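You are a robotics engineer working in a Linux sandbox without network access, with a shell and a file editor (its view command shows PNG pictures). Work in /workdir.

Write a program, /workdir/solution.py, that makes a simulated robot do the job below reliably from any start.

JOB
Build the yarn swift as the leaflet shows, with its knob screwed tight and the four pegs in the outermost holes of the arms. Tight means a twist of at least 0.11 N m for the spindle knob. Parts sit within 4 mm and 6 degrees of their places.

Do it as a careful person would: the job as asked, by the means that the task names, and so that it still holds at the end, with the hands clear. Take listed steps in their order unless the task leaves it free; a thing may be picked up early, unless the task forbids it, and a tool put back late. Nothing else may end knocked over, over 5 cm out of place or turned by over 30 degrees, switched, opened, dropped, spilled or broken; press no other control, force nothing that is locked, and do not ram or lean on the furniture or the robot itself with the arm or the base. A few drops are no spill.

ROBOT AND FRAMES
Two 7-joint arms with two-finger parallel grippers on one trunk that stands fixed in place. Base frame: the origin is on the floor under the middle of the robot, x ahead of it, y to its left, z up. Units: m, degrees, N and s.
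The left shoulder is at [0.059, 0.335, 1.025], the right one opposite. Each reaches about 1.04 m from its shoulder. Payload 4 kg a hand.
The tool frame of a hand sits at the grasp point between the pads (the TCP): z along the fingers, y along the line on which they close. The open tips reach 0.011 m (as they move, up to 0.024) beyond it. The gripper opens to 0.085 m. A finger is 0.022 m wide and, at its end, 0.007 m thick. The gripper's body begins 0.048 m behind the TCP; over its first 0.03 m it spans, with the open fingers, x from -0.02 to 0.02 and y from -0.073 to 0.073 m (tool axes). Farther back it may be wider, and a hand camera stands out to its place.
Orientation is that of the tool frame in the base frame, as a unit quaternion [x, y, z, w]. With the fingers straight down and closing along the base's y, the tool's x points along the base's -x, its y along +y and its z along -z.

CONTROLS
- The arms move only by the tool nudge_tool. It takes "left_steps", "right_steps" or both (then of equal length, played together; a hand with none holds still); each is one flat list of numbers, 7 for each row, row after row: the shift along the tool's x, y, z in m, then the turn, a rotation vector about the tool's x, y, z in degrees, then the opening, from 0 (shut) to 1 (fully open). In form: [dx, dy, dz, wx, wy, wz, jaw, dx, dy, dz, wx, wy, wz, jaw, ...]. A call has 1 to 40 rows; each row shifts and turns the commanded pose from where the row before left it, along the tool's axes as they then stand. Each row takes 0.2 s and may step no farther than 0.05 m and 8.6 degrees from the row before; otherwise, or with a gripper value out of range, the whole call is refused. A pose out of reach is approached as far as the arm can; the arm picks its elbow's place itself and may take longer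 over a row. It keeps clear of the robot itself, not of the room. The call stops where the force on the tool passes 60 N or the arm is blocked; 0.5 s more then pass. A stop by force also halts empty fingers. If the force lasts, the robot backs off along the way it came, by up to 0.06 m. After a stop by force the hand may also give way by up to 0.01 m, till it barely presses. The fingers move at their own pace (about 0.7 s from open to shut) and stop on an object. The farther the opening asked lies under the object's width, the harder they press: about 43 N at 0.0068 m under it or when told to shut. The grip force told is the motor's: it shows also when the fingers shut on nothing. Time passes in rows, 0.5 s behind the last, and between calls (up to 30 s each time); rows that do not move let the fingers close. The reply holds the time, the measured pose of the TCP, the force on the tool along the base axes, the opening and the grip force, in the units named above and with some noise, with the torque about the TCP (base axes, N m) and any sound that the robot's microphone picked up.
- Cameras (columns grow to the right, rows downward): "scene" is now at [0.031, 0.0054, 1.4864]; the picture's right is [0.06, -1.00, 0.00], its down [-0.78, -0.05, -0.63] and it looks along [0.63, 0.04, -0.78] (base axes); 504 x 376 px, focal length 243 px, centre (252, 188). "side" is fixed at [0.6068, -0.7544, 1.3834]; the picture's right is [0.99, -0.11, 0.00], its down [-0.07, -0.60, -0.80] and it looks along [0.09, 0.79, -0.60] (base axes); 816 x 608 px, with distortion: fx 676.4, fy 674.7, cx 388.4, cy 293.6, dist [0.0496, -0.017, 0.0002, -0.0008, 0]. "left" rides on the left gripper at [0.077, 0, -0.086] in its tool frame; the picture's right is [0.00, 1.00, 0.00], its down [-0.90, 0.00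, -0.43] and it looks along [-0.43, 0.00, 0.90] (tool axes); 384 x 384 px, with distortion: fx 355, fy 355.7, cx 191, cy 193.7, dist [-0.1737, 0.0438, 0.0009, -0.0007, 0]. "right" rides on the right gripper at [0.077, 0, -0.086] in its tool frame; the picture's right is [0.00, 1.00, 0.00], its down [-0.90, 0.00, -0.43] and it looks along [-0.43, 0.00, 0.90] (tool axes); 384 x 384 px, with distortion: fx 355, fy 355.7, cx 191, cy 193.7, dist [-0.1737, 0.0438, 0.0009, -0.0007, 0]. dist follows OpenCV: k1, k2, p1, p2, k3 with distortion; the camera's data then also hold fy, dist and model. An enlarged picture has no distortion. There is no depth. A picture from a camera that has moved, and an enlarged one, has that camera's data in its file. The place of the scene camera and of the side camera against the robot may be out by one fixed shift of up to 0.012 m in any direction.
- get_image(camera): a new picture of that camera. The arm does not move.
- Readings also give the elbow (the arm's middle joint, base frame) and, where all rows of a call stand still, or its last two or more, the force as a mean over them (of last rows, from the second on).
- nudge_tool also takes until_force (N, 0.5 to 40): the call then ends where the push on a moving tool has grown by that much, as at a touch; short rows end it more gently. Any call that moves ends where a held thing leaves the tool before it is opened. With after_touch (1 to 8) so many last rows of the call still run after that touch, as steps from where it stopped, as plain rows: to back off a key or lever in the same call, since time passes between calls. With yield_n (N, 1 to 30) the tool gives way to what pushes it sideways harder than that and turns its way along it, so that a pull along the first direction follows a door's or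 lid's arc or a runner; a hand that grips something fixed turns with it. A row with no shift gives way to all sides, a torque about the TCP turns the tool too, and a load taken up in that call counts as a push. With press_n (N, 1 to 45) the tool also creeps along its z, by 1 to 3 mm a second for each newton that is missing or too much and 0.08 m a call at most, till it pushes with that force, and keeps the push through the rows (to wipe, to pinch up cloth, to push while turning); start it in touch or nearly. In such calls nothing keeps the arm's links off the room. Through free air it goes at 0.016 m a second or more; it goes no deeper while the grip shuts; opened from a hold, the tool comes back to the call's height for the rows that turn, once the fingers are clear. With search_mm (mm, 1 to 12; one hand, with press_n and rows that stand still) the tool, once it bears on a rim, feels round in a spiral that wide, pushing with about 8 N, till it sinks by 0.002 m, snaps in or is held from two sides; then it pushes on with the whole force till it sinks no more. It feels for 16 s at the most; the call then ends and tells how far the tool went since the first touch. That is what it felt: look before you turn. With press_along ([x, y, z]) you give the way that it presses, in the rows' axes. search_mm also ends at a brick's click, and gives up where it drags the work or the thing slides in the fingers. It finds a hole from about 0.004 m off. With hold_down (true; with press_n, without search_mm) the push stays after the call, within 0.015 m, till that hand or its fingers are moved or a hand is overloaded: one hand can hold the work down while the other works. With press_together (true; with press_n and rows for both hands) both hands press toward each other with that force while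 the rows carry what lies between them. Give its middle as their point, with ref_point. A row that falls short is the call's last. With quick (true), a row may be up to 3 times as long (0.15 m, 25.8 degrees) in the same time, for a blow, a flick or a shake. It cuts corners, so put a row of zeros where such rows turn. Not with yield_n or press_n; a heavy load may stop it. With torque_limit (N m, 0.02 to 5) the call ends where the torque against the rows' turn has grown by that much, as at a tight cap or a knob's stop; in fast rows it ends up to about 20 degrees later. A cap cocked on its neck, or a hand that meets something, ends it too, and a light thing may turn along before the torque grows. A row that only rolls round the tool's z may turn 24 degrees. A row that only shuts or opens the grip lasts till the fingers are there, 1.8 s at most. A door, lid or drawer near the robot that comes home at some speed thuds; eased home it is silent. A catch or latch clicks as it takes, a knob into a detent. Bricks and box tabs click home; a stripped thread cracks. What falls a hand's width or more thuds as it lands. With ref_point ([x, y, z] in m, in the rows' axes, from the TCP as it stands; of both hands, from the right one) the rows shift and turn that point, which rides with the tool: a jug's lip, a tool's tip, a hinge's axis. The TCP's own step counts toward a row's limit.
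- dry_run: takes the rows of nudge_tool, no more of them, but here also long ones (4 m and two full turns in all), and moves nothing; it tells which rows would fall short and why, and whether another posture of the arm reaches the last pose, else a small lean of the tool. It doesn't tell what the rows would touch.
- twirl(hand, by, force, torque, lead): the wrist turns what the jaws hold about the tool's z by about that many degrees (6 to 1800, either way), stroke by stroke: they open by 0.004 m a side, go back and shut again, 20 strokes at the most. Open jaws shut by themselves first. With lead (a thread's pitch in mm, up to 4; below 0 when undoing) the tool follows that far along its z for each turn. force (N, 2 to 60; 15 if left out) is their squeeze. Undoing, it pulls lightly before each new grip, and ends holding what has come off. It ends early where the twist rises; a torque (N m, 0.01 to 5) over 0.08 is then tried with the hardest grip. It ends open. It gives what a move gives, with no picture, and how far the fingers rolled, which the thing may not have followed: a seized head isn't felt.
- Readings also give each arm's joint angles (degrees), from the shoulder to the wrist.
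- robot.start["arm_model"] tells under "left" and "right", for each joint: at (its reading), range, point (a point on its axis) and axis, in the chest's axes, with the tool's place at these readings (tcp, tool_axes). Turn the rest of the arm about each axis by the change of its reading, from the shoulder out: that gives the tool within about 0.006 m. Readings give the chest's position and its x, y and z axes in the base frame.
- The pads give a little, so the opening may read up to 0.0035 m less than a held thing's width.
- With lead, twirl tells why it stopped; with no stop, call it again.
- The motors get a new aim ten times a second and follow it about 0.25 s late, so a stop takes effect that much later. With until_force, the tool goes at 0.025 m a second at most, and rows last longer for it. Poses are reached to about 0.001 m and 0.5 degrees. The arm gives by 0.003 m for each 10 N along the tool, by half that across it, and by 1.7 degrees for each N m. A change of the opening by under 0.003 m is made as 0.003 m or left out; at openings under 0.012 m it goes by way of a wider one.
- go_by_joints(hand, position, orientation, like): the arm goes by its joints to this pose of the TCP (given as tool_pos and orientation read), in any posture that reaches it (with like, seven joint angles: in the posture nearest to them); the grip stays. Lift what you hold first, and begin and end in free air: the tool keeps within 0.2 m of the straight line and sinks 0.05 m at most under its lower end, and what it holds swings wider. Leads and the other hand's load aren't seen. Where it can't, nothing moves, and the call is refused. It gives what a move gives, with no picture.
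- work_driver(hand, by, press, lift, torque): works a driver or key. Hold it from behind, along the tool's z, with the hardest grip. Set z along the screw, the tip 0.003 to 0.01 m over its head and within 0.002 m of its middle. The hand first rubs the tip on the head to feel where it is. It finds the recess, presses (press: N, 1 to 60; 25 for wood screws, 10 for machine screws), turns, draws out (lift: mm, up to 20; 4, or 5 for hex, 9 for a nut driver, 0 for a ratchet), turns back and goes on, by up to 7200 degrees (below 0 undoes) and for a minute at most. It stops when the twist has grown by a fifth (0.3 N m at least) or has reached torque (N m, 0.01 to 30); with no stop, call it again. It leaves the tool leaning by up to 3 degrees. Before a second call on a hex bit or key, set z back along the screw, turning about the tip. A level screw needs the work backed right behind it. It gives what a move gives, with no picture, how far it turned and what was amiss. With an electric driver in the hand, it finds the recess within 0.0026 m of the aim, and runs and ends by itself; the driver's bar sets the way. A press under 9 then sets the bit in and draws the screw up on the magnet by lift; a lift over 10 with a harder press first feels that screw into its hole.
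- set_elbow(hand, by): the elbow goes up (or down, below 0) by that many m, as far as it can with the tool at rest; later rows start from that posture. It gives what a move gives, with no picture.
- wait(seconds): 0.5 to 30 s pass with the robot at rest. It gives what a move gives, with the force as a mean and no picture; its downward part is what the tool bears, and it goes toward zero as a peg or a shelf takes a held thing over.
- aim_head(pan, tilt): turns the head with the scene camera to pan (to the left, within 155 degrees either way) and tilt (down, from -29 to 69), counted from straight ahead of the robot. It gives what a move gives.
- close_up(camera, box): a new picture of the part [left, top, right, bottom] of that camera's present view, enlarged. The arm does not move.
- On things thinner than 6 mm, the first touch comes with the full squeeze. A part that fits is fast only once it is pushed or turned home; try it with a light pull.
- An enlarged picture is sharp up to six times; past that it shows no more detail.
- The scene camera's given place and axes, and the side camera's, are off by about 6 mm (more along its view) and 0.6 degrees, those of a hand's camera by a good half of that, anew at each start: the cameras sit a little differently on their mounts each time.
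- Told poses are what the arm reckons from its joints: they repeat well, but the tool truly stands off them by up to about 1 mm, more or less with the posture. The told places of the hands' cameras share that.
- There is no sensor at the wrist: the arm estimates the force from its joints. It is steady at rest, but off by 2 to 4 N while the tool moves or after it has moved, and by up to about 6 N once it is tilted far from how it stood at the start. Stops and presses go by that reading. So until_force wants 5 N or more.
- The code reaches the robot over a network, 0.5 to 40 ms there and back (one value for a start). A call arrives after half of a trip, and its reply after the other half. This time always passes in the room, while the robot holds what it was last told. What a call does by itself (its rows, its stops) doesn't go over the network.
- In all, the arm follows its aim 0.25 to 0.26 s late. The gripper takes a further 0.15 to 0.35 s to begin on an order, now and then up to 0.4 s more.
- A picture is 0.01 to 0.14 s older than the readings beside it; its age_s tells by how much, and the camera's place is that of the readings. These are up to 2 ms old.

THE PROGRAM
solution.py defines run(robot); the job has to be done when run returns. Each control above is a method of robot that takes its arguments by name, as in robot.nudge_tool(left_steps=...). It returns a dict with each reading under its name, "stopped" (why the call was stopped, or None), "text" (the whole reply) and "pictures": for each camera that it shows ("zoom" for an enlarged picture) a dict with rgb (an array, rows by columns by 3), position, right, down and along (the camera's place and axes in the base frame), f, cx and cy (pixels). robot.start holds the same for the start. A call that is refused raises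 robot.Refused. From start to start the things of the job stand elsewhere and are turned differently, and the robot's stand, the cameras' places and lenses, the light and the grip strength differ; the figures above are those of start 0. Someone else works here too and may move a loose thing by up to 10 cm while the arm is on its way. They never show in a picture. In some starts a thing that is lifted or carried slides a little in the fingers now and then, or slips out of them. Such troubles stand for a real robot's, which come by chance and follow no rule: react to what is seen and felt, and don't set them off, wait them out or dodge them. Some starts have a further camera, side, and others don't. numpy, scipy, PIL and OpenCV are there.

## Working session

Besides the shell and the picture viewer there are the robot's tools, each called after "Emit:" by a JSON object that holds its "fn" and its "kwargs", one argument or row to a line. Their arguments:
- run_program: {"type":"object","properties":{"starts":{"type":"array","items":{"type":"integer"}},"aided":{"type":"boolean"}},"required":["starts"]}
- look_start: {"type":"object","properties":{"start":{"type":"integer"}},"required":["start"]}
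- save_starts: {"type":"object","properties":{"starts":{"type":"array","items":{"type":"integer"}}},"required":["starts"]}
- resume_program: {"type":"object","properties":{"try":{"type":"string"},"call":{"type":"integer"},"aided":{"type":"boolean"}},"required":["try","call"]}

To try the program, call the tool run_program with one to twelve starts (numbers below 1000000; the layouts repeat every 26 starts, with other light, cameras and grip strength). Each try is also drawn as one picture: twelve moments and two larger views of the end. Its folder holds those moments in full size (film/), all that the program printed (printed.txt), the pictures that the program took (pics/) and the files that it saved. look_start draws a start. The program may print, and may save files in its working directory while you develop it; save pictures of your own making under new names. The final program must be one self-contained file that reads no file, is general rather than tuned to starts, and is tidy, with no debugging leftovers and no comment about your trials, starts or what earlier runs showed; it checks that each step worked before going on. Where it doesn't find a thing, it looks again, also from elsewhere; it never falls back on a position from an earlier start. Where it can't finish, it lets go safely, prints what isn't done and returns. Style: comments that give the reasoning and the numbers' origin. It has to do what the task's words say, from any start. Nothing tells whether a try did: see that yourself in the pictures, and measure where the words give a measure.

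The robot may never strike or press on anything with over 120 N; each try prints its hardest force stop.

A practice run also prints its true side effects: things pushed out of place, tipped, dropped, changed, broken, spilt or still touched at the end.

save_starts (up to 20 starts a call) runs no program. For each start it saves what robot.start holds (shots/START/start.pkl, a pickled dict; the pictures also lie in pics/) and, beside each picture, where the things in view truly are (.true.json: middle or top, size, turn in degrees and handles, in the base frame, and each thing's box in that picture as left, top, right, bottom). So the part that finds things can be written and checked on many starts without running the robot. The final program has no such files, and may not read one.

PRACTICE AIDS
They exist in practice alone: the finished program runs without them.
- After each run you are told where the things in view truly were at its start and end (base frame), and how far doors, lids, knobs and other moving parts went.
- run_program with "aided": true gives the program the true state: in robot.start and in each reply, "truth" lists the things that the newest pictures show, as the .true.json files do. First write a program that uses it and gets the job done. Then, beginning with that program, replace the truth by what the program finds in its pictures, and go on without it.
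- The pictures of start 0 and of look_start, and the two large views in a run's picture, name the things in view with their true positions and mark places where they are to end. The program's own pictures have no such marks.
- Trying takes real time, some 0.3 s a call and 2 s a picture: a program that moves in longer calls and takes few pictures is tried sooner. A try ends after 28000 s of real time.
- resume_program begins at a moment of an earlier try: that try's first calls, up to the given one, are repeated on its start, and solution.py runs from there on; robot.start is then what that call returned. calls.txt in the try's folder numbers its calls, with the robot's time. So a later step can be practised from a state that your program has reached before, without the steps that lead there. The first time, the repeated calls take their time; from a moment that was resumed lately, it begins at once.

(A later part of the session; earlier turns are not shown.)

```bash
cd /workdir && cat src/b_vision.py
```

```text
# ----------------------------------------------------------------------------------- vision

# Colours as (log G, log R/G, log B/G) less those of the table top in the same picture, which
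# takes out exposure and colour cast. They are medians over many pictures; second entries are the
# same surface in shade. Brightness scatters four to five times as much as hue.
COLOURS = [('table', (0, 0, 0)), ('table', (-0.45, 0, 0)),
           ('floor', (-0.45, 0.11, 0.03)),
           ('light wood', (-0.25, 0.17, -0.23)), ('light wood', (-0.55, 0.2, -0.28)),
           ('dark wood', (-1.0, 0.27, -0.14)), ('dark wood', (-1.45, 0.22, -0.08)),
           ('white', (0.15, -0.07, 0.13)), ('white', (-0.15, -0.07, 0.13)),
           ('purple', (-0.85, 0.39, 0.7)), ('purple', (-1.4, 0.33, 0.6)),
           ('board', (-0.85, -0.13, 0.21)),
           ('black', (-1.4, -0.07, 0.19))]
COLOUR_SCATTER = np.array([0.22, 0.045, 0.06])
# Nearer than this is the robot's own base; farther, the leaflet, whose pictures pass for any part but a peg.
NEAREST, FARTHEST = 0.49, 0.88


class View:
    """An undistorted picture from a hand's camera, with that camera's place."""

    def __init__(self, picture, tool, mount, opening, held=None):
        self.rgb = picture['rgb'].astype(np.float32)
        self.focal = picture['f']
        self.centre = np.array([picture['cx'], picture['cy']]) - 0.5
        self.size = np.array(self.rgb.shape[1::-1])
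        self.tool, self.camera, self.opening, self.held = tool, tool * mount, opening, held
        self.labels = self.white = None
        self.screens = []    # further parts that are known to stand in the way of the eye

    def project(self, points):
        q = self.camera.inner(points)
        return self.focal * q[..., :2] / np.maximum(q[..., 2:], 1e-3) + self.centre

    def framed(self, points, margin=3):
        pixels = self.project(points)
        return ((pixels > margin) & (pixels < self.size - 1 - margin)).all(-1)

    def shows(self, part):
        return np.mean(self.framed(part.points) & ~self.hidden(part.points)) > 0.9

    def overlaps(self, part, other):
        """Whether the middle of part lies on other in this picture."""
        return norm(self.project(other.points) - self.project(part.pose.p)).min() < 6

    def hidden(self, points, by_held=True):
        """Which points lie behind the fingers, behind what they hold or behind a screen."""
        blocks = [(self.tool, low - 0.0005, high + 0.0005)
                  for low, high in finger_boxes(self.opening)]
        blocks += [(part.pose, -part.kind.half, part.kind.half) for part in self.screens]
        if self.held and by_held:
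            half = self.held.kind.half + 0.001
            blocks.append((self.tool * self.held.pose, -half, half))
        result = np.zeros(len(points), bool)
        for frame, low, high in blocks:
            eye = frame.inner(self.camera.p)
            sight = frame.inner(points) - eye + 1e-9
            a, b = (low - eye) / sight, (high - eye) / sight
            enters, leaves = np.minimum(a, b).max(1), np.maximum(a, b).min(1)
            result |= (enters < np.minimum(leaves, 1)) & (leaves > 0)
        return result

    def mask(self, colour):
        """The pixels that show the given colour; for None, those not covered by the fingers."""
        if self.labels is None:
            grid = np.indices(self.rgb.shape[:2]).reshape(2, -1).T[:, ::-1]
            rays = np.column_stack([(grid - self.centre) / self.focal, np.ones(len(grid))])
            free = ~self.hidden(self.camera.outer(rays)).reshape(self.rgb.shape[:2])
            self.free = cv2.erode(free.astype(np.uint8), np.ones((5, 5))) > 0
            red, green, blue = np.log(cv2.GaussianBlur(self.rgb, (0, 0), 0.7) + 4).transpose(2, 0, 1)
            tone = np.dstack([green, red - green, blue - green])
            if self.white is None:    # from high above, the table makes up most of the brighter half
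                self.white = np.median(tone[self.free & (green > np.median(green[self.free]))], 0)
            self.labels = np.argmin([norm((tone - self.white - c) / COLOUR_SCATTER) for _, c in COLOURS], 0)
        wanted = np.array([colour in (name, None) for name, _ in COLOURS])
        return (wanted[self.labels] & self.free).astype(np.float32)

    def coloured(self, part):
        """The share of a part's place in this picture that has the part's colour."""
        points = part.points[self.framed(part.points) & ~self.hidden(part.points)]
        column, row = np.rint(self.project(points)).astype(int).T
        return self.mask(part.kind.colour)[row, column].sum() / max(len(points), 1)

    def from_above(self, image, plane, pitch, shape):
        """Resamples an image of this view onto a grid that starts at the origin of plane."""
        local = self.camera.inverse() * plane
        lens = np.array([[self.focal, 0, self.centre[0]], [0, self.focal, self.centre[1]], Z])
        warp = lens @ np.column_stack([local.R[:, :2] * pitch, local.p])
        return cv2.warpPerspective(image, warp, shape, flags=cv2.INTER_LINEAR | cv2.WARP_INVERSE_MAP)

    def across(self, edges, span):
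        """Edge strength along each sample's normal, in half pixels from -span to span."""
        pixels = self.project(edges[:, :3])
        along = unit(self.project(edges[:, :3] + 1e-4 * edges[:, 3:6]) - pixels)
        normal = along[:, ::-1] * [1, -1]
        steps = np.arange(-span - 1, span + 1.1, 0.5)
        profile = 0
        for aside in (-1.5, 0, 1.5):
            q = np.float32((pixels + aside * along)[:, None] + steps[:, None] * normal[:, None])
            profile += cv2.remap(self.rgb, q[..., 0], q[..., 1], cv2.INTER_CUBIC,
                                 borderMode=cv2.BORDER_REPLICATE) / 3
        change = profile[:, 4:] - profile[:, :-4]
        level = (profile[:, 4:] + profile[:, :-4]).mean(2) / 2
        side = edges[:, 7:]
        strength = np.where(side == 0, norm(change) / np.sqrt(3), change.mean(2) * side).clip(0)
        return pixels, normal, strength, strength / (level + 20)


def fit(views, model, scatter, usable):
    """Fits a model's edges to pictures.

    model(x, view) gives the edge samples for the parameters x, which are expected within about
    scatter of zero; usable(points, view) tells which samples are in sight. Returns x and the
    support: the share of samples that end on a clear edge.
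    """
    scatter = np.array(scatter, float)
    random = np.random.default_rng(0)
    u = np.zeros(len(scatter))    # x in units of scatter
    for search in (1.0, 0.25, 0, 0):
        samples, slopes, slack = [], [], []
        for view in views:
            edges = model(u * scatter, view)
            keep = (edges[:, 6] > 0) & view.framed(edges[:, :3]) & usable(edges[:, :3], view)
            if keep.any():
                pixels, normal, *_ = view.across(edges[keep], 0)
                moved = [view.project(model(u * scatter + step, view)[keep, :3]) - pixels
                         for step in 0.01 * np.diag(scatter)]
                # A sample that jumps has changed over from one edge to another, and tells nothing.
                slopes.append(100 * ((np.array(moved) * normal).sum(2) * (norm(moved) < 1)).T)
                samples.append((view, edges[keep]))
                # Rims are polygons and corners a little rounded: 0.25 mm of slack, or a pixel.
                slack.append(np.maximum(1, 0.00025 * view.focal / norm(edges[keep, :3] - view.camera.p)))
        if sum(map(len, slack)) < 16:
            return u * scatter, 0.0
        slopes, slack = np.vstack(slopes), np.concatenate(slack)
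        sway = np.percentile(norm(slopes), 80)
        span = int(np.clip(3 * search * sway, 3 * slack.max() + 1, 80))
        strength, contrast = map(np.vstack, zip(*[v.across(e, span)[2:] for v, e in samples]))
        step = best_step(contrast, slopes, u, search, sway, random) if search else 0 * u
        offsets, clear = nearest_edges(strength, contrast, slopes @ step, slack)
        for _ in range(6):    # least squares in which stray edges lose their weight
            weight = clear * (2 / slack / (1 + (1.5 * (offsets - slopes @ step) / slack) ** 2)) ** 2
            step = np.linalg.solve(slopes.T * weight @ slopes + np.eye(len(u)),
                                   slopes.T @ (weight * offsets) - u)
        u = u + step
    return u * scatter, np.mean((abs(offsets - slopes @ step) < slack) & (clear > 0.25))


def best_step(contrast, slopes, u, search, sway, random):
    """A random search, from coarse to fine, for the step that puts most samples on edges."""
    count, width = contrast.shape
    best = np.zeros((1, len(u)))
    for spread in search * 1.3 * 0.45 ** np.arange(5):
        score = cv2.GaussianBlur(np.float32(contrast.clip(0, 0.25)), (0, 1),
                                 max(1.5, 0.3 * spread * sway))
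        score = np.pad(score / (score.max() + 1e-6), ((0, 0), (1, 1)))
        tries = best[random.integers(len(best), size=1200)]
        tries = np.vstack([best, tries + spread * random.standard_normal(tries.shape)])
        columns = np.rint(2 * tries @ slopes.T + (width + 1) / 2).astype(int).clip(0, width + 1)
        merit = score[np.arange(count), columns].mean(1) - 0.004 * ((u + tries) ** 2).sum(1)
        best = tries[np.argsort(-merit)[:20]]
    return best[0]


def nearest_edges(strength, contrast, expected, slack):
    """For each sample, where the strong edge next to its expected offset lies, and how clear."""
    rows, last = np.arange(len(strength)), strength.shape[1] - 1
    offsets = (np.arange(last + 1) - last / 2) / 2
    peaks = np.zeros_like(strength)
    peaks[:, 1:-1] = strength[:, 1:-1] * (strength[:, 1:-1] >= np.maximum(strength[:, :-2], strength[:, 2:]))
    near = np.exp(-0.5 * ((offsets - expected[:, None]) / (1.5 * slack[:, None])) ** 2)
    at = (peaks * near).argmax(1).clip(1, last - 1)
    a, b, c = (strength[rows, at + i] for i in (-1, 0, 1))
    fraction = ((c - a) / np.maximum(2 * b - a - c, 1e-6)).clip(-1, 1) / 4
    return offsets[at] + fraction, (contrast[rows, at] / 0.15).clip(0, 1) ** 2


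def fit_part(views, part, shift, tilt, frame=np.eye(3), pivot=None, held=False):
    """A part's pose made exact. It may have been out by shift along the axes of frame, and by tilt
    round them at the pivot. A held part's pose is in the tool frame."""
    def pose(x):
        about = part.pose.p if pivot is None else pivot
        return part.pose.turned(turn(frame @ x[3:]), about).shifted(frame @ x[:3])

    def model(x, view):
        place = view.tool * pose(x) if held else pose(x)
        return placed(part.kind.edges(place.inner(view.camera.p)), place)

    scatter = np.concatenate([np.ones(3) * shift, np.ones(3) * tilt])
    x, support = fit(views, model, scatter, lambda points, view: ~view.hidden(points, not held))
    return Part(part.kind, pose(x), support)


def refit(views, part, shift=0.003):
    """Fits a part that is at rest, and keeps a bar that lies flat so."""
    tilt = 0.01 if isinstance(part.kind, Bar) and part.tilt < 0.1 else 2
    return fit_part(views, part, shift, [tilt, tilt, 1.5])


def settle(views, part):
    """Fits a part that may have been dropped or pushed about: it may lean on something, lie on its
    side or on its head, or lie higher than the table, which is nearer along the line of sight."""
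    kind, over = part.kind, Pose(0 * Z, turn(180 * X))
    best = refit(views, part, 0.004)
    if best.trust < 0.75 or part.tilt > 45:
        postures = [part.pose.R]
        if kind is PEG and part.tilt > 45:
            postures.append(part.pose.R @ over.R)
        elif kind in (SPACER, WASHER, KNOB):
            postures += [turn(tilt * way) for tilt, count in ((20, 6), (50, 12), (90, 12)) for way in spokes(count)]
        sight = between(Z, unit(views[0].camera.p - part.pose.p))
        for axes in postures:
            rough = fit_part(views, Part(kind, Pose(part.pose.p, axes)), [0.004, 0.004, 0.015], 6, sight)
            best = max(best, rough, key=lambda found: found.trust + 0.05 * (found.tilt < 6))
        sunk = max(TABLE - best.points[:, 2].min(), 0)    # depth is what one picture tells worst
        best.pose = best.pose.shifted(sight[:, 2] * sunk / sight[2, 2])
    axis = best.pose.R[:, 2]
    if kind is KNOB and best.tilt < 45:
        upper_end = Pose(best.pose.p + np.sign(axis[2]) * kind.half[2] * axis, best.pose.R)
        if (fit_part(views, Part(Mouth, upper_end), 0.001, 0.01).trust > 0.5) == (axis[2] > 0):
            best.pose = best.pose * over
    # Where both ends are alike, the top is the one that the hand can raise: the upper or the nearer.
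    elif kind in (SPACER, WASHER) and axis @ (Z - 0.3 * X) < 0:
        best.pose = best.pose * over
    return best


def fit_mount(views):
    """Where the camera truly sits on the hand, from how the finger pads look to it.

    It may be some 3 mm and 0.3 degrees off its stated place, and each opening 0.2 mm off its reading.
    """
    def mount(x):
        return Pose(CAMERA.p + x[:3], turn(x[3:6]) @ CAMERA.R)

    def model(x, view):
        pads = pad_edges(view.opening + x[6 + views.index(view)])
        return placed(pads, view.camera * mount(x).inverse())

    x, support = fit(views, model, [0.003] * 3 + [0.3] * 3 + [0.0002] * len(views),
                     lambda points, view: True)
    return mount(x), support


def patches(view, colour, heights, length, width, yaws, known=()):
    """Centres and yaws of footprints of one size that have this colour at all the heights, apart from
    where the known bars are."""
    pitch = min(0.003, width / 8)
    count = int(0.66 / pitch)
    inner = (round(length / pitch) | 1, round(width / pitch) | 1)
    outer = (inner[0] + 6, inner[1] + 6)
    share = np.prod(inner) / np.prod(outer)
    image = np.dstack([view.mask(colour), view.mask(None)])
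    for bar in known:
        corners = view.project(bar.pose.outer(lattice(-bar.kind.half, bar.kind.half, 1)))
        cv2.fillConvexPoly(image, cv2.convexHull(np.int32(corners.round())), (0, 1))
    found = []
    for yaw in yaws:
        plane = Pose(view.camera.p * (X + Y), turn(yaw * Z)) * Pose(-pitch * count / 2 * (X + Y))
        plan = np.min([view.from_above(image, plane.shifted(h * Z), pitch, (count, count))
                       for h in heights], 0)
        inside, whole = cv2.blur(plan, inner), cv2.blur(plan, outer)
        around = (whole[..., 0] - share * inside[..., 0]) / (1 - share)
        # Filled with the colour and with little of it around; what is out of sight counts half.
        score = (inside[..., 0] + (1 - inside[..., 1]) / 2 - around) * (inside[..., 1] > 0.6)
        rows, columns = np.nonzero((score > 0.5) & (score >= cv2.dilate(score, np.ones((7, 7)))))
        found += [(score[r, c], plane.outer([c * pitch, r * pitch, 0]), yaw)
                  for r, c in zip(rows, columns)]
    kept = []
    for _, centre, yaw in sorted(found, key=lambda f: -f[0]):
        room = np.array([length, width]) * 0.75
        if not any((abs(Pose(c, turn(y * Z)).inner(centre)[:2]) < room).all() for c, y in kept):
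            kept.append((centre, yaw))
    return kept


def find_bars(view, choices, enlarge):
    """The bars whose laps a view from high above shows. Which of the choices (kind, roll) each one is
    shows only in an enlarged picture: the feet differ by the spindle's tip, the arms by their laps."""
    model = choices[0][0]
    found = []
    for centre, yaw in patches(view, model.colour, (TABLE + 0.008, TABLE + model.height),
                               model.length, model.width, range(0, 180, 3)):
        guess = Pose(centre + (TABLE + 0.004 + model.height / 2) * Z, turn(yaw * Z))
        marks = guess.outer([-0.04 * X, 0.04 * X, SPINDLE * Z * (model is FOOT)])
        if not view.framed(marks, 20).all():
            continue
        lap = enlarge(marks)
        fits = [refit([view, lap], Part(kind, guess * Pose(0 * Z, turn(roll * X))), 0.004)
                for kind, roll in choices]
        if model is FOOT:
            tip = fit_part([lap], Part(Tip, fits[0].pose * Pose(SPINDLE * Z)), 0.0025, 0.01)
            bar = fits[0] if tip.trust > 0.5 else fits[1]
        else:
            bar = max(fits, key=lambda bar: refit([lap], bar, 0.001).trust)
        found.append(bar if bar.trust > 0.6 else settle([view, lap], bar))
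    return found


def spot_rounds(view, kind, known):
    """Rough guesses at the turned parts of one kind that a view from high above shows."""
    # Pegs stand in their rack, washers lie on posts, the others on a board or on the table.
    bottom = TABLE + (0.022 if kind is PEG else 0.014 if kind is WASHER else 0.003)
    side = 0.85 * kind.width    # a square of about the circle's area
    spots = patches(view, kind.colour, (bottom + 0.003, bottom + kind.height - 0.003), side, side, [0],
                    [part for part in known if isinstance(part.kind, Bar) and part.kind.colour == kind.colour])
    poses = [Pose(centre + (bottom + kind.height / 2) * Z) for centre, _ in spots]
    if kind is PEG:    # only a peg looks quite different when it has fallen over
        lying = patches(view, kind.colour, [TABLE + 0.011], kind.height, kind.width, range(0, 180, 6))
        poses += [Pose(centre + (TABLE + 0.011) * Z, turn(yaw * Z) @ turn(90 * Y)) for centre, yaw in lying]
    return [Part(kind, pose) for pose in poses
            if NEAREST < pose.p[0] and (pose.p[0] < FARTHEST or kind is PEG)]
```

```bash
cd /workdir && cat src/c_hand.py src/d_table.py
```

```text
# ------------------------------------------------------------------------------------ hands

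ELBOW_UP = (0, 20, 0, 100, 0, 35, 0)    # joint angles that leave room to both sides of the working pose


class Hand:
    """One arm: its readings, its aim, its camera and what it holds.

    The arm rounds its aim to whole millimetres and half degrees, and rows to 0.1 mm and 0.1
    degrees. So the aim is kept track of here, row by row, and moves end on the millimetre grid.
    """

    def __init__(self, robot, name):
        self.robot, self.name = robot, name
        self.side = 1 if name == 'left' else -1
        chest = Pose(robot.start['chest position'], np.transpose(robot.start['chest axes']))
        model = robot.start['arm_model'][name]
        shoulder, elbow, wrist = np.array(model['point'])[[1, 3, 5]]
        self.shoulder = chest.outer(shoulder)
        self.upper, self.lower = norm(elbow - shoulder), norm(wrist - elbow)
        self.wrist = -norm(model['tcp'] - wrist) * Z
        self.home = Pose([0.58, self.side * 0.4, TABLE + 0.29], tool_axes(0, 25))
        self.lens = robot.start['pictures'][name]
        self.mount, self.white, self.held, self.jaw = CAMERA, None, None, 1.0
        self.exact = False    # whether the aim is known exactly; a stop blurs it by about 0.1 degrees
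        self.read(robot.start)

    def read(self, reply):
        """Takes in a reply. After a stop the arm's aim is the pose that it has reached."""
        def reading(key):
            return np.array(reply[f'{self.name}_{key}'])

        self.pose = Pose(reading('tool_pos'), Rotation.from_quat(reading('orientation')).as_matrix())
        self.opening, self.joints = float(reading('opening')), reading('joint angles')
        self.stopped = reply.get('stopped')
        self.aim = self.pose
        if self.held and self.opening < self.held.girth - 0.004:
            self.held = None
            raise Trouble('it slipped out of the fingers')

    def call(self, control, **arguments):
        try:
            return getattr(self.robot, control)(**arguments)
        except self.robot.Refused as refusal:
            raise Trouble(f'{control} was refused: {refusal}') from None

    def swing(self, goal, like):
        """Goes to a pose by the joints, which also sets the aim exactly. If the arm won't, rows still do."""
        goal = Pose(goal.p.round(3), goal.R)
        try:
            reply = self.call('go_by_joints', hand=self.name, position=goal.p.tolist(), like=list(map(float, like)),
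                              orientation=Rotation.from_matrix(goal.R).as_quat().tolist())
        except Trouble:
            return
        self.read(reply)
        if self.stopped:
            raise Trouble(self.stopped)
        self.aim, self.exact = goal, True

    def rows(self, way, step, most_turn):
        """The rows that lead through some poses, each with the aim after it."""
        rows, aim = [], self.aim
        for goal in way:
            begin, goal = aim, Pose(goal.p.round(3), goal.R)
            angle = norm(turn_vector(begin.R.T @ goal.R))
            count = int(max(norm(goal.p - begin.p) / step, angle / most_turn)) + 1
            for i in range(count):
                change = aim.inverse() * blend(begin, goal, (i + 1) / count)
                shift, roll = change.p.round(4), turn_vector(change.R).round(1)
                aim = aim * Pose(shift, turn(roll))
                rows.append(([*shift, *roll, self.jaw], aim))
        return rows

    def steps(self, rows):
        return {f'{self.name}_steps': [float(value) for row, _ in rows for value in row]}

    def move(self, *way, step=0.035, **options):
        """Goes through some poses and comes to rest. With options, tells whether nothing stopped it."""
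        rows, begin = self.rows([*way, way[-1], way[-1]], step, 7), self.aim.p
        for first in range(0, len(rows), 40):
            batch = rows[first:first + 40]
            self.exact, exact = False, self.exact
            self.read(self.call('nudge_tool', **self.steps(batch), **options))
            if self.stopped and options:
                return False
            if self.stopped:
                raise Trouble(self.stopped)
            miss = self.pose.inverse() * batch[-1][1]
            if norm(miss.p) > 0.008 or norm(turn_vector(miss.R)) > 4:
                raise FellShort(f'the {self.name} hand fell short of its aim')
            self.aim = batch[-1][1]
            self.exact = exact and norm(self.aim.p - begin) < 0.1    # 0.3 degrees of doubt make 0.5 mm
        return True

    def feel(self, goal, step=0.004):
        """Moves till it is there or touches something. The force reading is out by up to 4 N."""
        return self.move(goal, step=step, until_force=6)

    def search(self):
        """Feels round under a light push till what is held sinks, and follows it till it bears again."""
        self.exact = False
        self.read(self.call('nudge_tool', **self.steps([([0] * 7, self.aim)] * 2), press_n=4, search_mm=2,
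                            press_along=(-Z @ self.pose.R).tolist()))

    def press(self, way, **options):
        """Goes through some poses while it pushes straight down."""
        self.exact = False
        self.read(self.call('nudge_tool', **self.steps(self.rows(way, 0.003, 7)),
                            press_along=(-Z @ self.pose.R).tolist(), **options))

    def rise(self, by):
        self.move(self.aim.shifted(by * Z), step=0.02)

    def back_out(self):
        """Lifts a part off the swift slowly: an arm that rocks back with a jerk throws its pegs out."""
        self.move(self.aim.shifted(0.02 * Z), step=0.002)

    def grip(self, opening):
        self.jaw = min(opening / WIDEST, 1.0)
        aim = self.aim
        self.read(self.call('nudge_tool', **self.steps([([0] * 6 + [self.jaw], aim)])))
        if self.stopped:
            self.exact = False
        else:
            self.aim = aim

    def clamp(self, girth, opening=0.0):
        self.grip(opening)
        if abs(self.opening - girth) > 0.003:
            raise Trouble('the fingers did not close on it')

    def let_go(self, girth):
        self.held = None
        self.grip(girth + LET_GO)
        self.rise(0.05)

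    def twirl(self, **options):
        self.held, self.exact = None, False
        self.read(self.call('twirl', hand=self.name, **options))
        self.jaw = min(self.opening / WIDEST, 1.0)

    def strain(self, tool):
        """How awkward a pose is: 0 when easy, infinite when it or the air just over it is out of reach.
        The wrist bends by 117 degrees at most, and rolls by 175, part of which the arm's own turn uses up.
        The elbow's 145 degrees keep it 0.25 m from the shoulder. With one finger much lower than the
        other, the hand cannot come straight down on a part."""
        span = tool.outer(self.wrist) + 0.04 * Z - self.shoulder
        stretch = norm(span) / (self.upper + self.lower)
        azimuth, slope = abs(bearing(np.cross(Z, tool.R[:, 1]))), abs(tool.R[2, 1])
        if stretch > 0.98 or norm(span[:2]) < 0.27 or azimuth > 100 or slope > 0.55:
            return np.inf
        sag = np.arccos((span @ span + self.lower ** 2 - self.upper ** 2) / (2 * norm(span) * self.lower))
        forearm = np.cos(sag) * unit(span) + np.sin(sag) * unit(np.cross(span, np.cross(span, Z)))
        if forearm @ tool.R[:, 2] < np.cos(np.radians(112)):
            return np.inf
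        return 30 * max(stretch - 0.9, 0) + azimuth / 90 + 12 * slope

    def can_reach(self, *way):
        reply = self.call('dry_run', **self.steps(self.rows(way, 1.0, 120)))
        return 'every row is in reach' in reply['text']

    def picture(self, box):
        picture = self.call('close_up', camera=self.name, box=[int(v) for v in box])['pictures']['zoom']
        return View(picture, self.pose, self.mount, self.opening, self.held)

    def look(self, points=None, margin=0.012):
        """A view of everything, or enlarged round some points. Past six times it gains nothing."""
        full = len(self.lens['rgb'])
        if points is None:
            return self.picture([0, 0, full, full])
        q = (self.pose * self.mount).inner(points).reshape(-1, 3)
        flat = (q[:, :2] / q[:, 2:].clip(0.01)).clip(-0.7, 0.7)
        pixels = self.lens['f'] * flat * (1 + self.lens['dist'][0] * norm(flat)[:, None] ** 2)
        pixels = (pixels + [self.lens['cx'], self.lens['cy']]).clip(0, full)
        size = np.ptp(pixels, axis=0).max() + 2 * margin * self.lens['f'] / q[:, 2].mean()
        size = int(np.clip(size, full / 6, full))
        left, top = ((pixels.min(0) + pixels.max(0) - size) / 2).clip(0, full - size).astype(int)
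        return self.picture([left, top, left + size, top + size])

    def calibrate(self):
        """Finds the camera's true place on the hand from the pads at two openings."""
        self.mount, views = CAMERA, []
        for opening in (0.05, 0.02):
            self.grip(opening)
            views.append(self.picture(np.array([1, 2, 5, 6]) * len(self.lens['rgb']) / 6))
        self.grip(WIDEST)
        self.mount, support = fit_mount(views)
        return support > 0.7

    def check_hold(self, *earlier, insist=True):
        """Measures how the held part lies in the fingers. The pads leave it free only to slide
        between them and to turn about the line on which they close. Returns the view."""
        view = self.look(self.pose.outer(self.held.points), 0.008)
        pitch = 1.5 if self.held.kind is WASHER else 4    # a washer's pitch hardly shows from above
        best = Part(self.held.kind, self.held.pose, 0.0)
        for views, slack in (([view, *earlier], 1), ([view], 1), ([view], 3)):
            held = fit_part(views, self.held, np.array([2, 0.3, 2]) * slack / 1000,
                            [0.3, pitch * slack, 0.3], pivot=0 * Z, held=True)
            if held.trust > best.trust + 0.1:
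                best = held
            if best.trust > 0.6:
                break
        # In front of wood of its own colour, a foot shows only about half of its edges.
        if best.trust > (0.45 if insist else 0.6):
            self.held = best
        elif insist:
            raise Trouble('it does not lie in the fingers as it should')
        return view


# ------------------------------------------------------------------------------------ table

MIDDLE = np.array([0.635, -0.03, TABLE])    # both hands reach this, the right one with upright fingers
LOWER_ARM, TOP = 4, 7    # where the lower arm and the knob come in the list of built parts
SWEEP = ARM.half[0] + 0.02    # the radius that the turning arms need
MAP, MAP_PITCH, MAP_SHAPE = Pose([0.4, -0.7, TABLE]), 0.005, (120, 280)


def cells(points):
    """The rows and columns of the map of the table in which points lie."""
    column, row = np.rint(MAP.inner(points)[:, :2] / MAP_PITCH).astype(int).clip(0, np.subtract(MAP_SHAPE, 1)).T
    return row, column


def distances(points):
    """How far each cell of the map is from the nearest of the points."""
    empty = np.ones(MAP_SHAPE[::-1], np.uint8)
    empty[cells(points)] = 0
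    return MAP_PITCH * cv2.distanceTransform(empty, cv2.DIST_L2, 5)


class Table:
    """What is known of the table: loose parts, built ones, other things in the way, and where it is bare."""

    def __init__(self):
        self.loose, self.built, self.fixtures, self.felt = [], [], [], []
        self.bare = np.zeros(MAP_SHAPE[::-1], np.float32)    # the pictures' votes for and against
        self.bare[:, :cells([NEAREST * X])[1][0]] = -1e6

    def obstacles(self, but=()):
        """Points on all that is known. The hands come from above, so the air under a thing counts too."""
        parts = self.loose + self.built + self.fixtures + self.felt
        points = np.vstack([np.empty((0, 3))] + [part.points for part in parts if part not in but])
        points = np.vstack([points - drop * Z for drop in (0, 0.025, 0.05, 0.075)])
        return points[points[:, 2] > TABLE]

    @property
    def arms(self):
        return [part for part in self.built if part.kind is ARM]

    @property
    def feet(self):
        return self.built[:2]

    @property
    def skew(self):
        """How far the arms are turned from where the leaflet shows them, halfway between the feet."""
        return wrap(self.arms[0].yaw - self.built[0].yaw - 45, 180)

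    def wanted(self, kind):
        return KIT[kind] - sum(part.kind is kind for part in self.built)

    def take_stock(self, view, enlarge, sought):
        """Brings the list of loose parts up to date, with a closer look at the kind that is sought.

        Of each kind it keeps as many as are still to be built in, the most trusted ones; a part that is
        no longer where it was loses trust.
        """
        def piece_of(part, others):
            return any(view.overlaps(part, other) for other in others
                       if other.kind.colour == part.kind.colour)

        def look_into(part):
            return settle([enlarge(part.points)], part) if part.kind is sought else refit([view], part)

        def note(part):
            if part.trust > 0.55 and view.coloured(part) > 0.4 and not piece_of(part, self.built + fresh):
                fresh.append(part.levelled())

        # The table's grain passes for light wood in places; parts of that colour are known anyway.
        votes = view.mask('table') + view.mask('light wood') / 2 - view.mask('floor') - 2 * view.mask('board')
        self.bare += view.from_above(votes, MAP, MAP_PITCH, MAP_SHAPE)
        fresh = []
        for choices in (((FOOT, 0), (CROSS, 180)), ((ARM, 0), (ARM, 180))):
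            if self.wanted(choices[1][0]):
                for bar in find_bars(view, choices, enlarge):
                    note(bar)
        for kind in filter(self.wanted, (SPACER, WASHER, KNOB, PEG)):
            for part in (part for part in self.loose if part.kind is kind):    # most likely it is where it was
                if view.shows(part) and refit([view], part, 0.001).trust > 0.7:
                    note(look_into(part))
                elif kind is PEG and part.tilt < 6 and norm((part.pose.p - view.camera.p)[:2]) > 0.1:
                    note(part)    # seen aslant, it would pass for a lying one
            known = self.built + fresh
            new = [look_into(guess) for guess in spot_rounds(view, kind, known) if not piece_of(guess, known)]
            for part in sorted(new, key=lambda part: -part.trust):
                note(part)
        if sought is SPACER and not any(part.kind is SPACER for part in fresh):
            fresh += self.perched_spacer(view)
        old = [Part(part.kind, part.pose, part.trust * (0.4 if view.shows(part) else 1))
               for part in self.loose if not piece_of(part, fresh)]
        ranked = sorted(fresh + old, key=lambda part: -part.trust)
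        self.loose = [part for kind in KIT
                      for part in [p for p in ranked if p.kind is kind][:self.wanted(kind)]]

    def perched_spacer(self, view):
        """The spacer, if it stands on a foot. It has their colour, so only its edges tell; the feet's own
        edges bear out up to 0.7 of them."""
        guesses = [Part(SPACER, Pose(foot.pose.outer(x * X) + (FOOT.half[2] + SPACER.half[2]) * Z))
                   for foot in self.feet for x in np.arange(-0.12, 0.125, 0.01)]
        fits = [refit([view], guess, 0.004) for guess in guesses if view.shows(guess)]
        return [part.levelled() for part in fits if part.trust > 0.85]

    def note_rack(self):
        """The rack is known by the row of pegs that stands in it."""
        pegs = np.array(sorted(part.pose.p.tolist() for part in self.loose if part.kind is PEG))
        if len(pegs) > 1:
            middle = [*pegs.mean(0)[:2], TABLE + BOARD + RACK.half[2]]
            self.fixtures.append(Part(RACK, Pose(middle, turn(bearing(pegs[-1] - pegs[0]) * Z))))

    def ground(self):
        """The map as 1 for bare table, -1 for a board or the floor, and 0 for unseen. A board goes on
        under the bars that lie on it, which leave gaps of up to 50 mm."""
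        votes = cv2.medianBlur(self.bare, 5)
        barred = cv2.morphologyEx(np.uint8(votes < -0.25), cv2.MORPH_CLOSE, np.ones((11, 11)))
        return np.where(barred, -1, votes > 0.25)

    def free_spots(self, footprint, radius, but):
        """The spots in easy reach, from the middle outward, where a footprint lies on bare table and 25 mm
        from everything, and nothing tall stands within the radius, once the parts but are gone."""
        things = self.obstacles(but)
        covered = distances(np.vstack([part.points for part in but])) < 0.02
        room = (self.ground() + covered > 0) & (distances(things) > 0.025)
        spots = MIDDLE + lattice([-0.09, -0.46, 0], [0.12, 0.52, 0], MAP_PITCH)
        spots = spots[distances(things[things[:, 2] > TABLE + 0.05])[cells(spots)] > radius]
        for offset in footprint:
            spots = spots[room[cells(spots + offset)]]
        return spots[np.argsort(norm(spots - MIDDLE))]

    def ways_out(self, part):
        """The short shifts that give a part more room, best first. None takes it into another thing, and
        the best ones keep it clear of a board's edge and nearer to the middle."""
        def gain(shift):
            end = cells(part.points + shift)
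            return (np.mean(away[end] - away[start] - 0.03 * (ground[end] != ground[start]))
                    + 0.1 * shift @ unit(MIDDLE - part.pose.p))

        away, start = distances(self.obstacles([part])).clip(0, 0.04), cells(part.points)
        ground = self.ground() < 0
        shifts = [shift for shift in np.vstack([0.02 * spokes(24), 0.035 * spokes(24)])
                  if all(away[cells(part.points + share * shift)].min() >= min(away[start].min(), 0.01)
                         for share in (0.3, 0.6, 1))
                  and part.pose.p[0] + shift[0] > NEAREST + 0.04 and gain(shift) > 0.002]
        return sorted(shifts, key=gain, reverse=True)

    def better_site(self, first=None):
        """The shift that takes the swift's feet up to 60 mm clear of the loose parts round them, above all
        of the given one, and otherwise keeps the swift in the middle."""
        def merit(shift):
            way = np.linspace(0.25, 1, 4)[:, None, None] * shift
            gaps = [away[cells((part.points - way).reshape(-1, 3))].mean() * (3 if part is first else 1)
                    for part in near]
            return sum(gaps) - 0.5 * norm(hub + shift - MIDDLE)

        hub = self.built[0].pose.p * (X + Y) + TABLE * Z
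        near = [part for part in self.loose if norm(part.pose.p - hub) < SWEEP or part is first]
        soles = np.vstack([foot.points for foot in self.feet])
        away = distances(soles).clip(0, 0.06)
        away[away == 0] = -0.5    # a foot would push the part along
        # A foot may stand out over the table's near edge, as long as the hub keeps 80 mm from it.
        footprint = 1.1 * (soles[soles[:, 0] > hub[0] - 0.06][::7] - hub)
        shifts = self.free_spots(footprint, SWEEP, self.built + near) - hub
        return max([0 * Z, *shifts[(norm(shifts) < 0.11) & (hub[0] + shifts[:, 0] > NEAREST + 0.09)]], key=merit)

    def move_swift(self, shift, angle=0.0, first=0):
        """Shifts the built parts, and turns them about the spindle from the given one upward."""
        for part in self.built:
            part.pose = part.pose.shifted(shift)
        for part in self.built[first:]:
            part.pose = part.pose.turned(turn(angle * Z), self.built[0].pose.p)

    def spin_arms(self, expected, found):
        """Takes note that the arms have spun, from where a point on them was expected and found."""
        hub = self.built[0].pose.p
        self.move_swift(0 * Z, wrap(bearing(found - hub) - bearing(expected - hub), 360), LOWER_ARM)
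```

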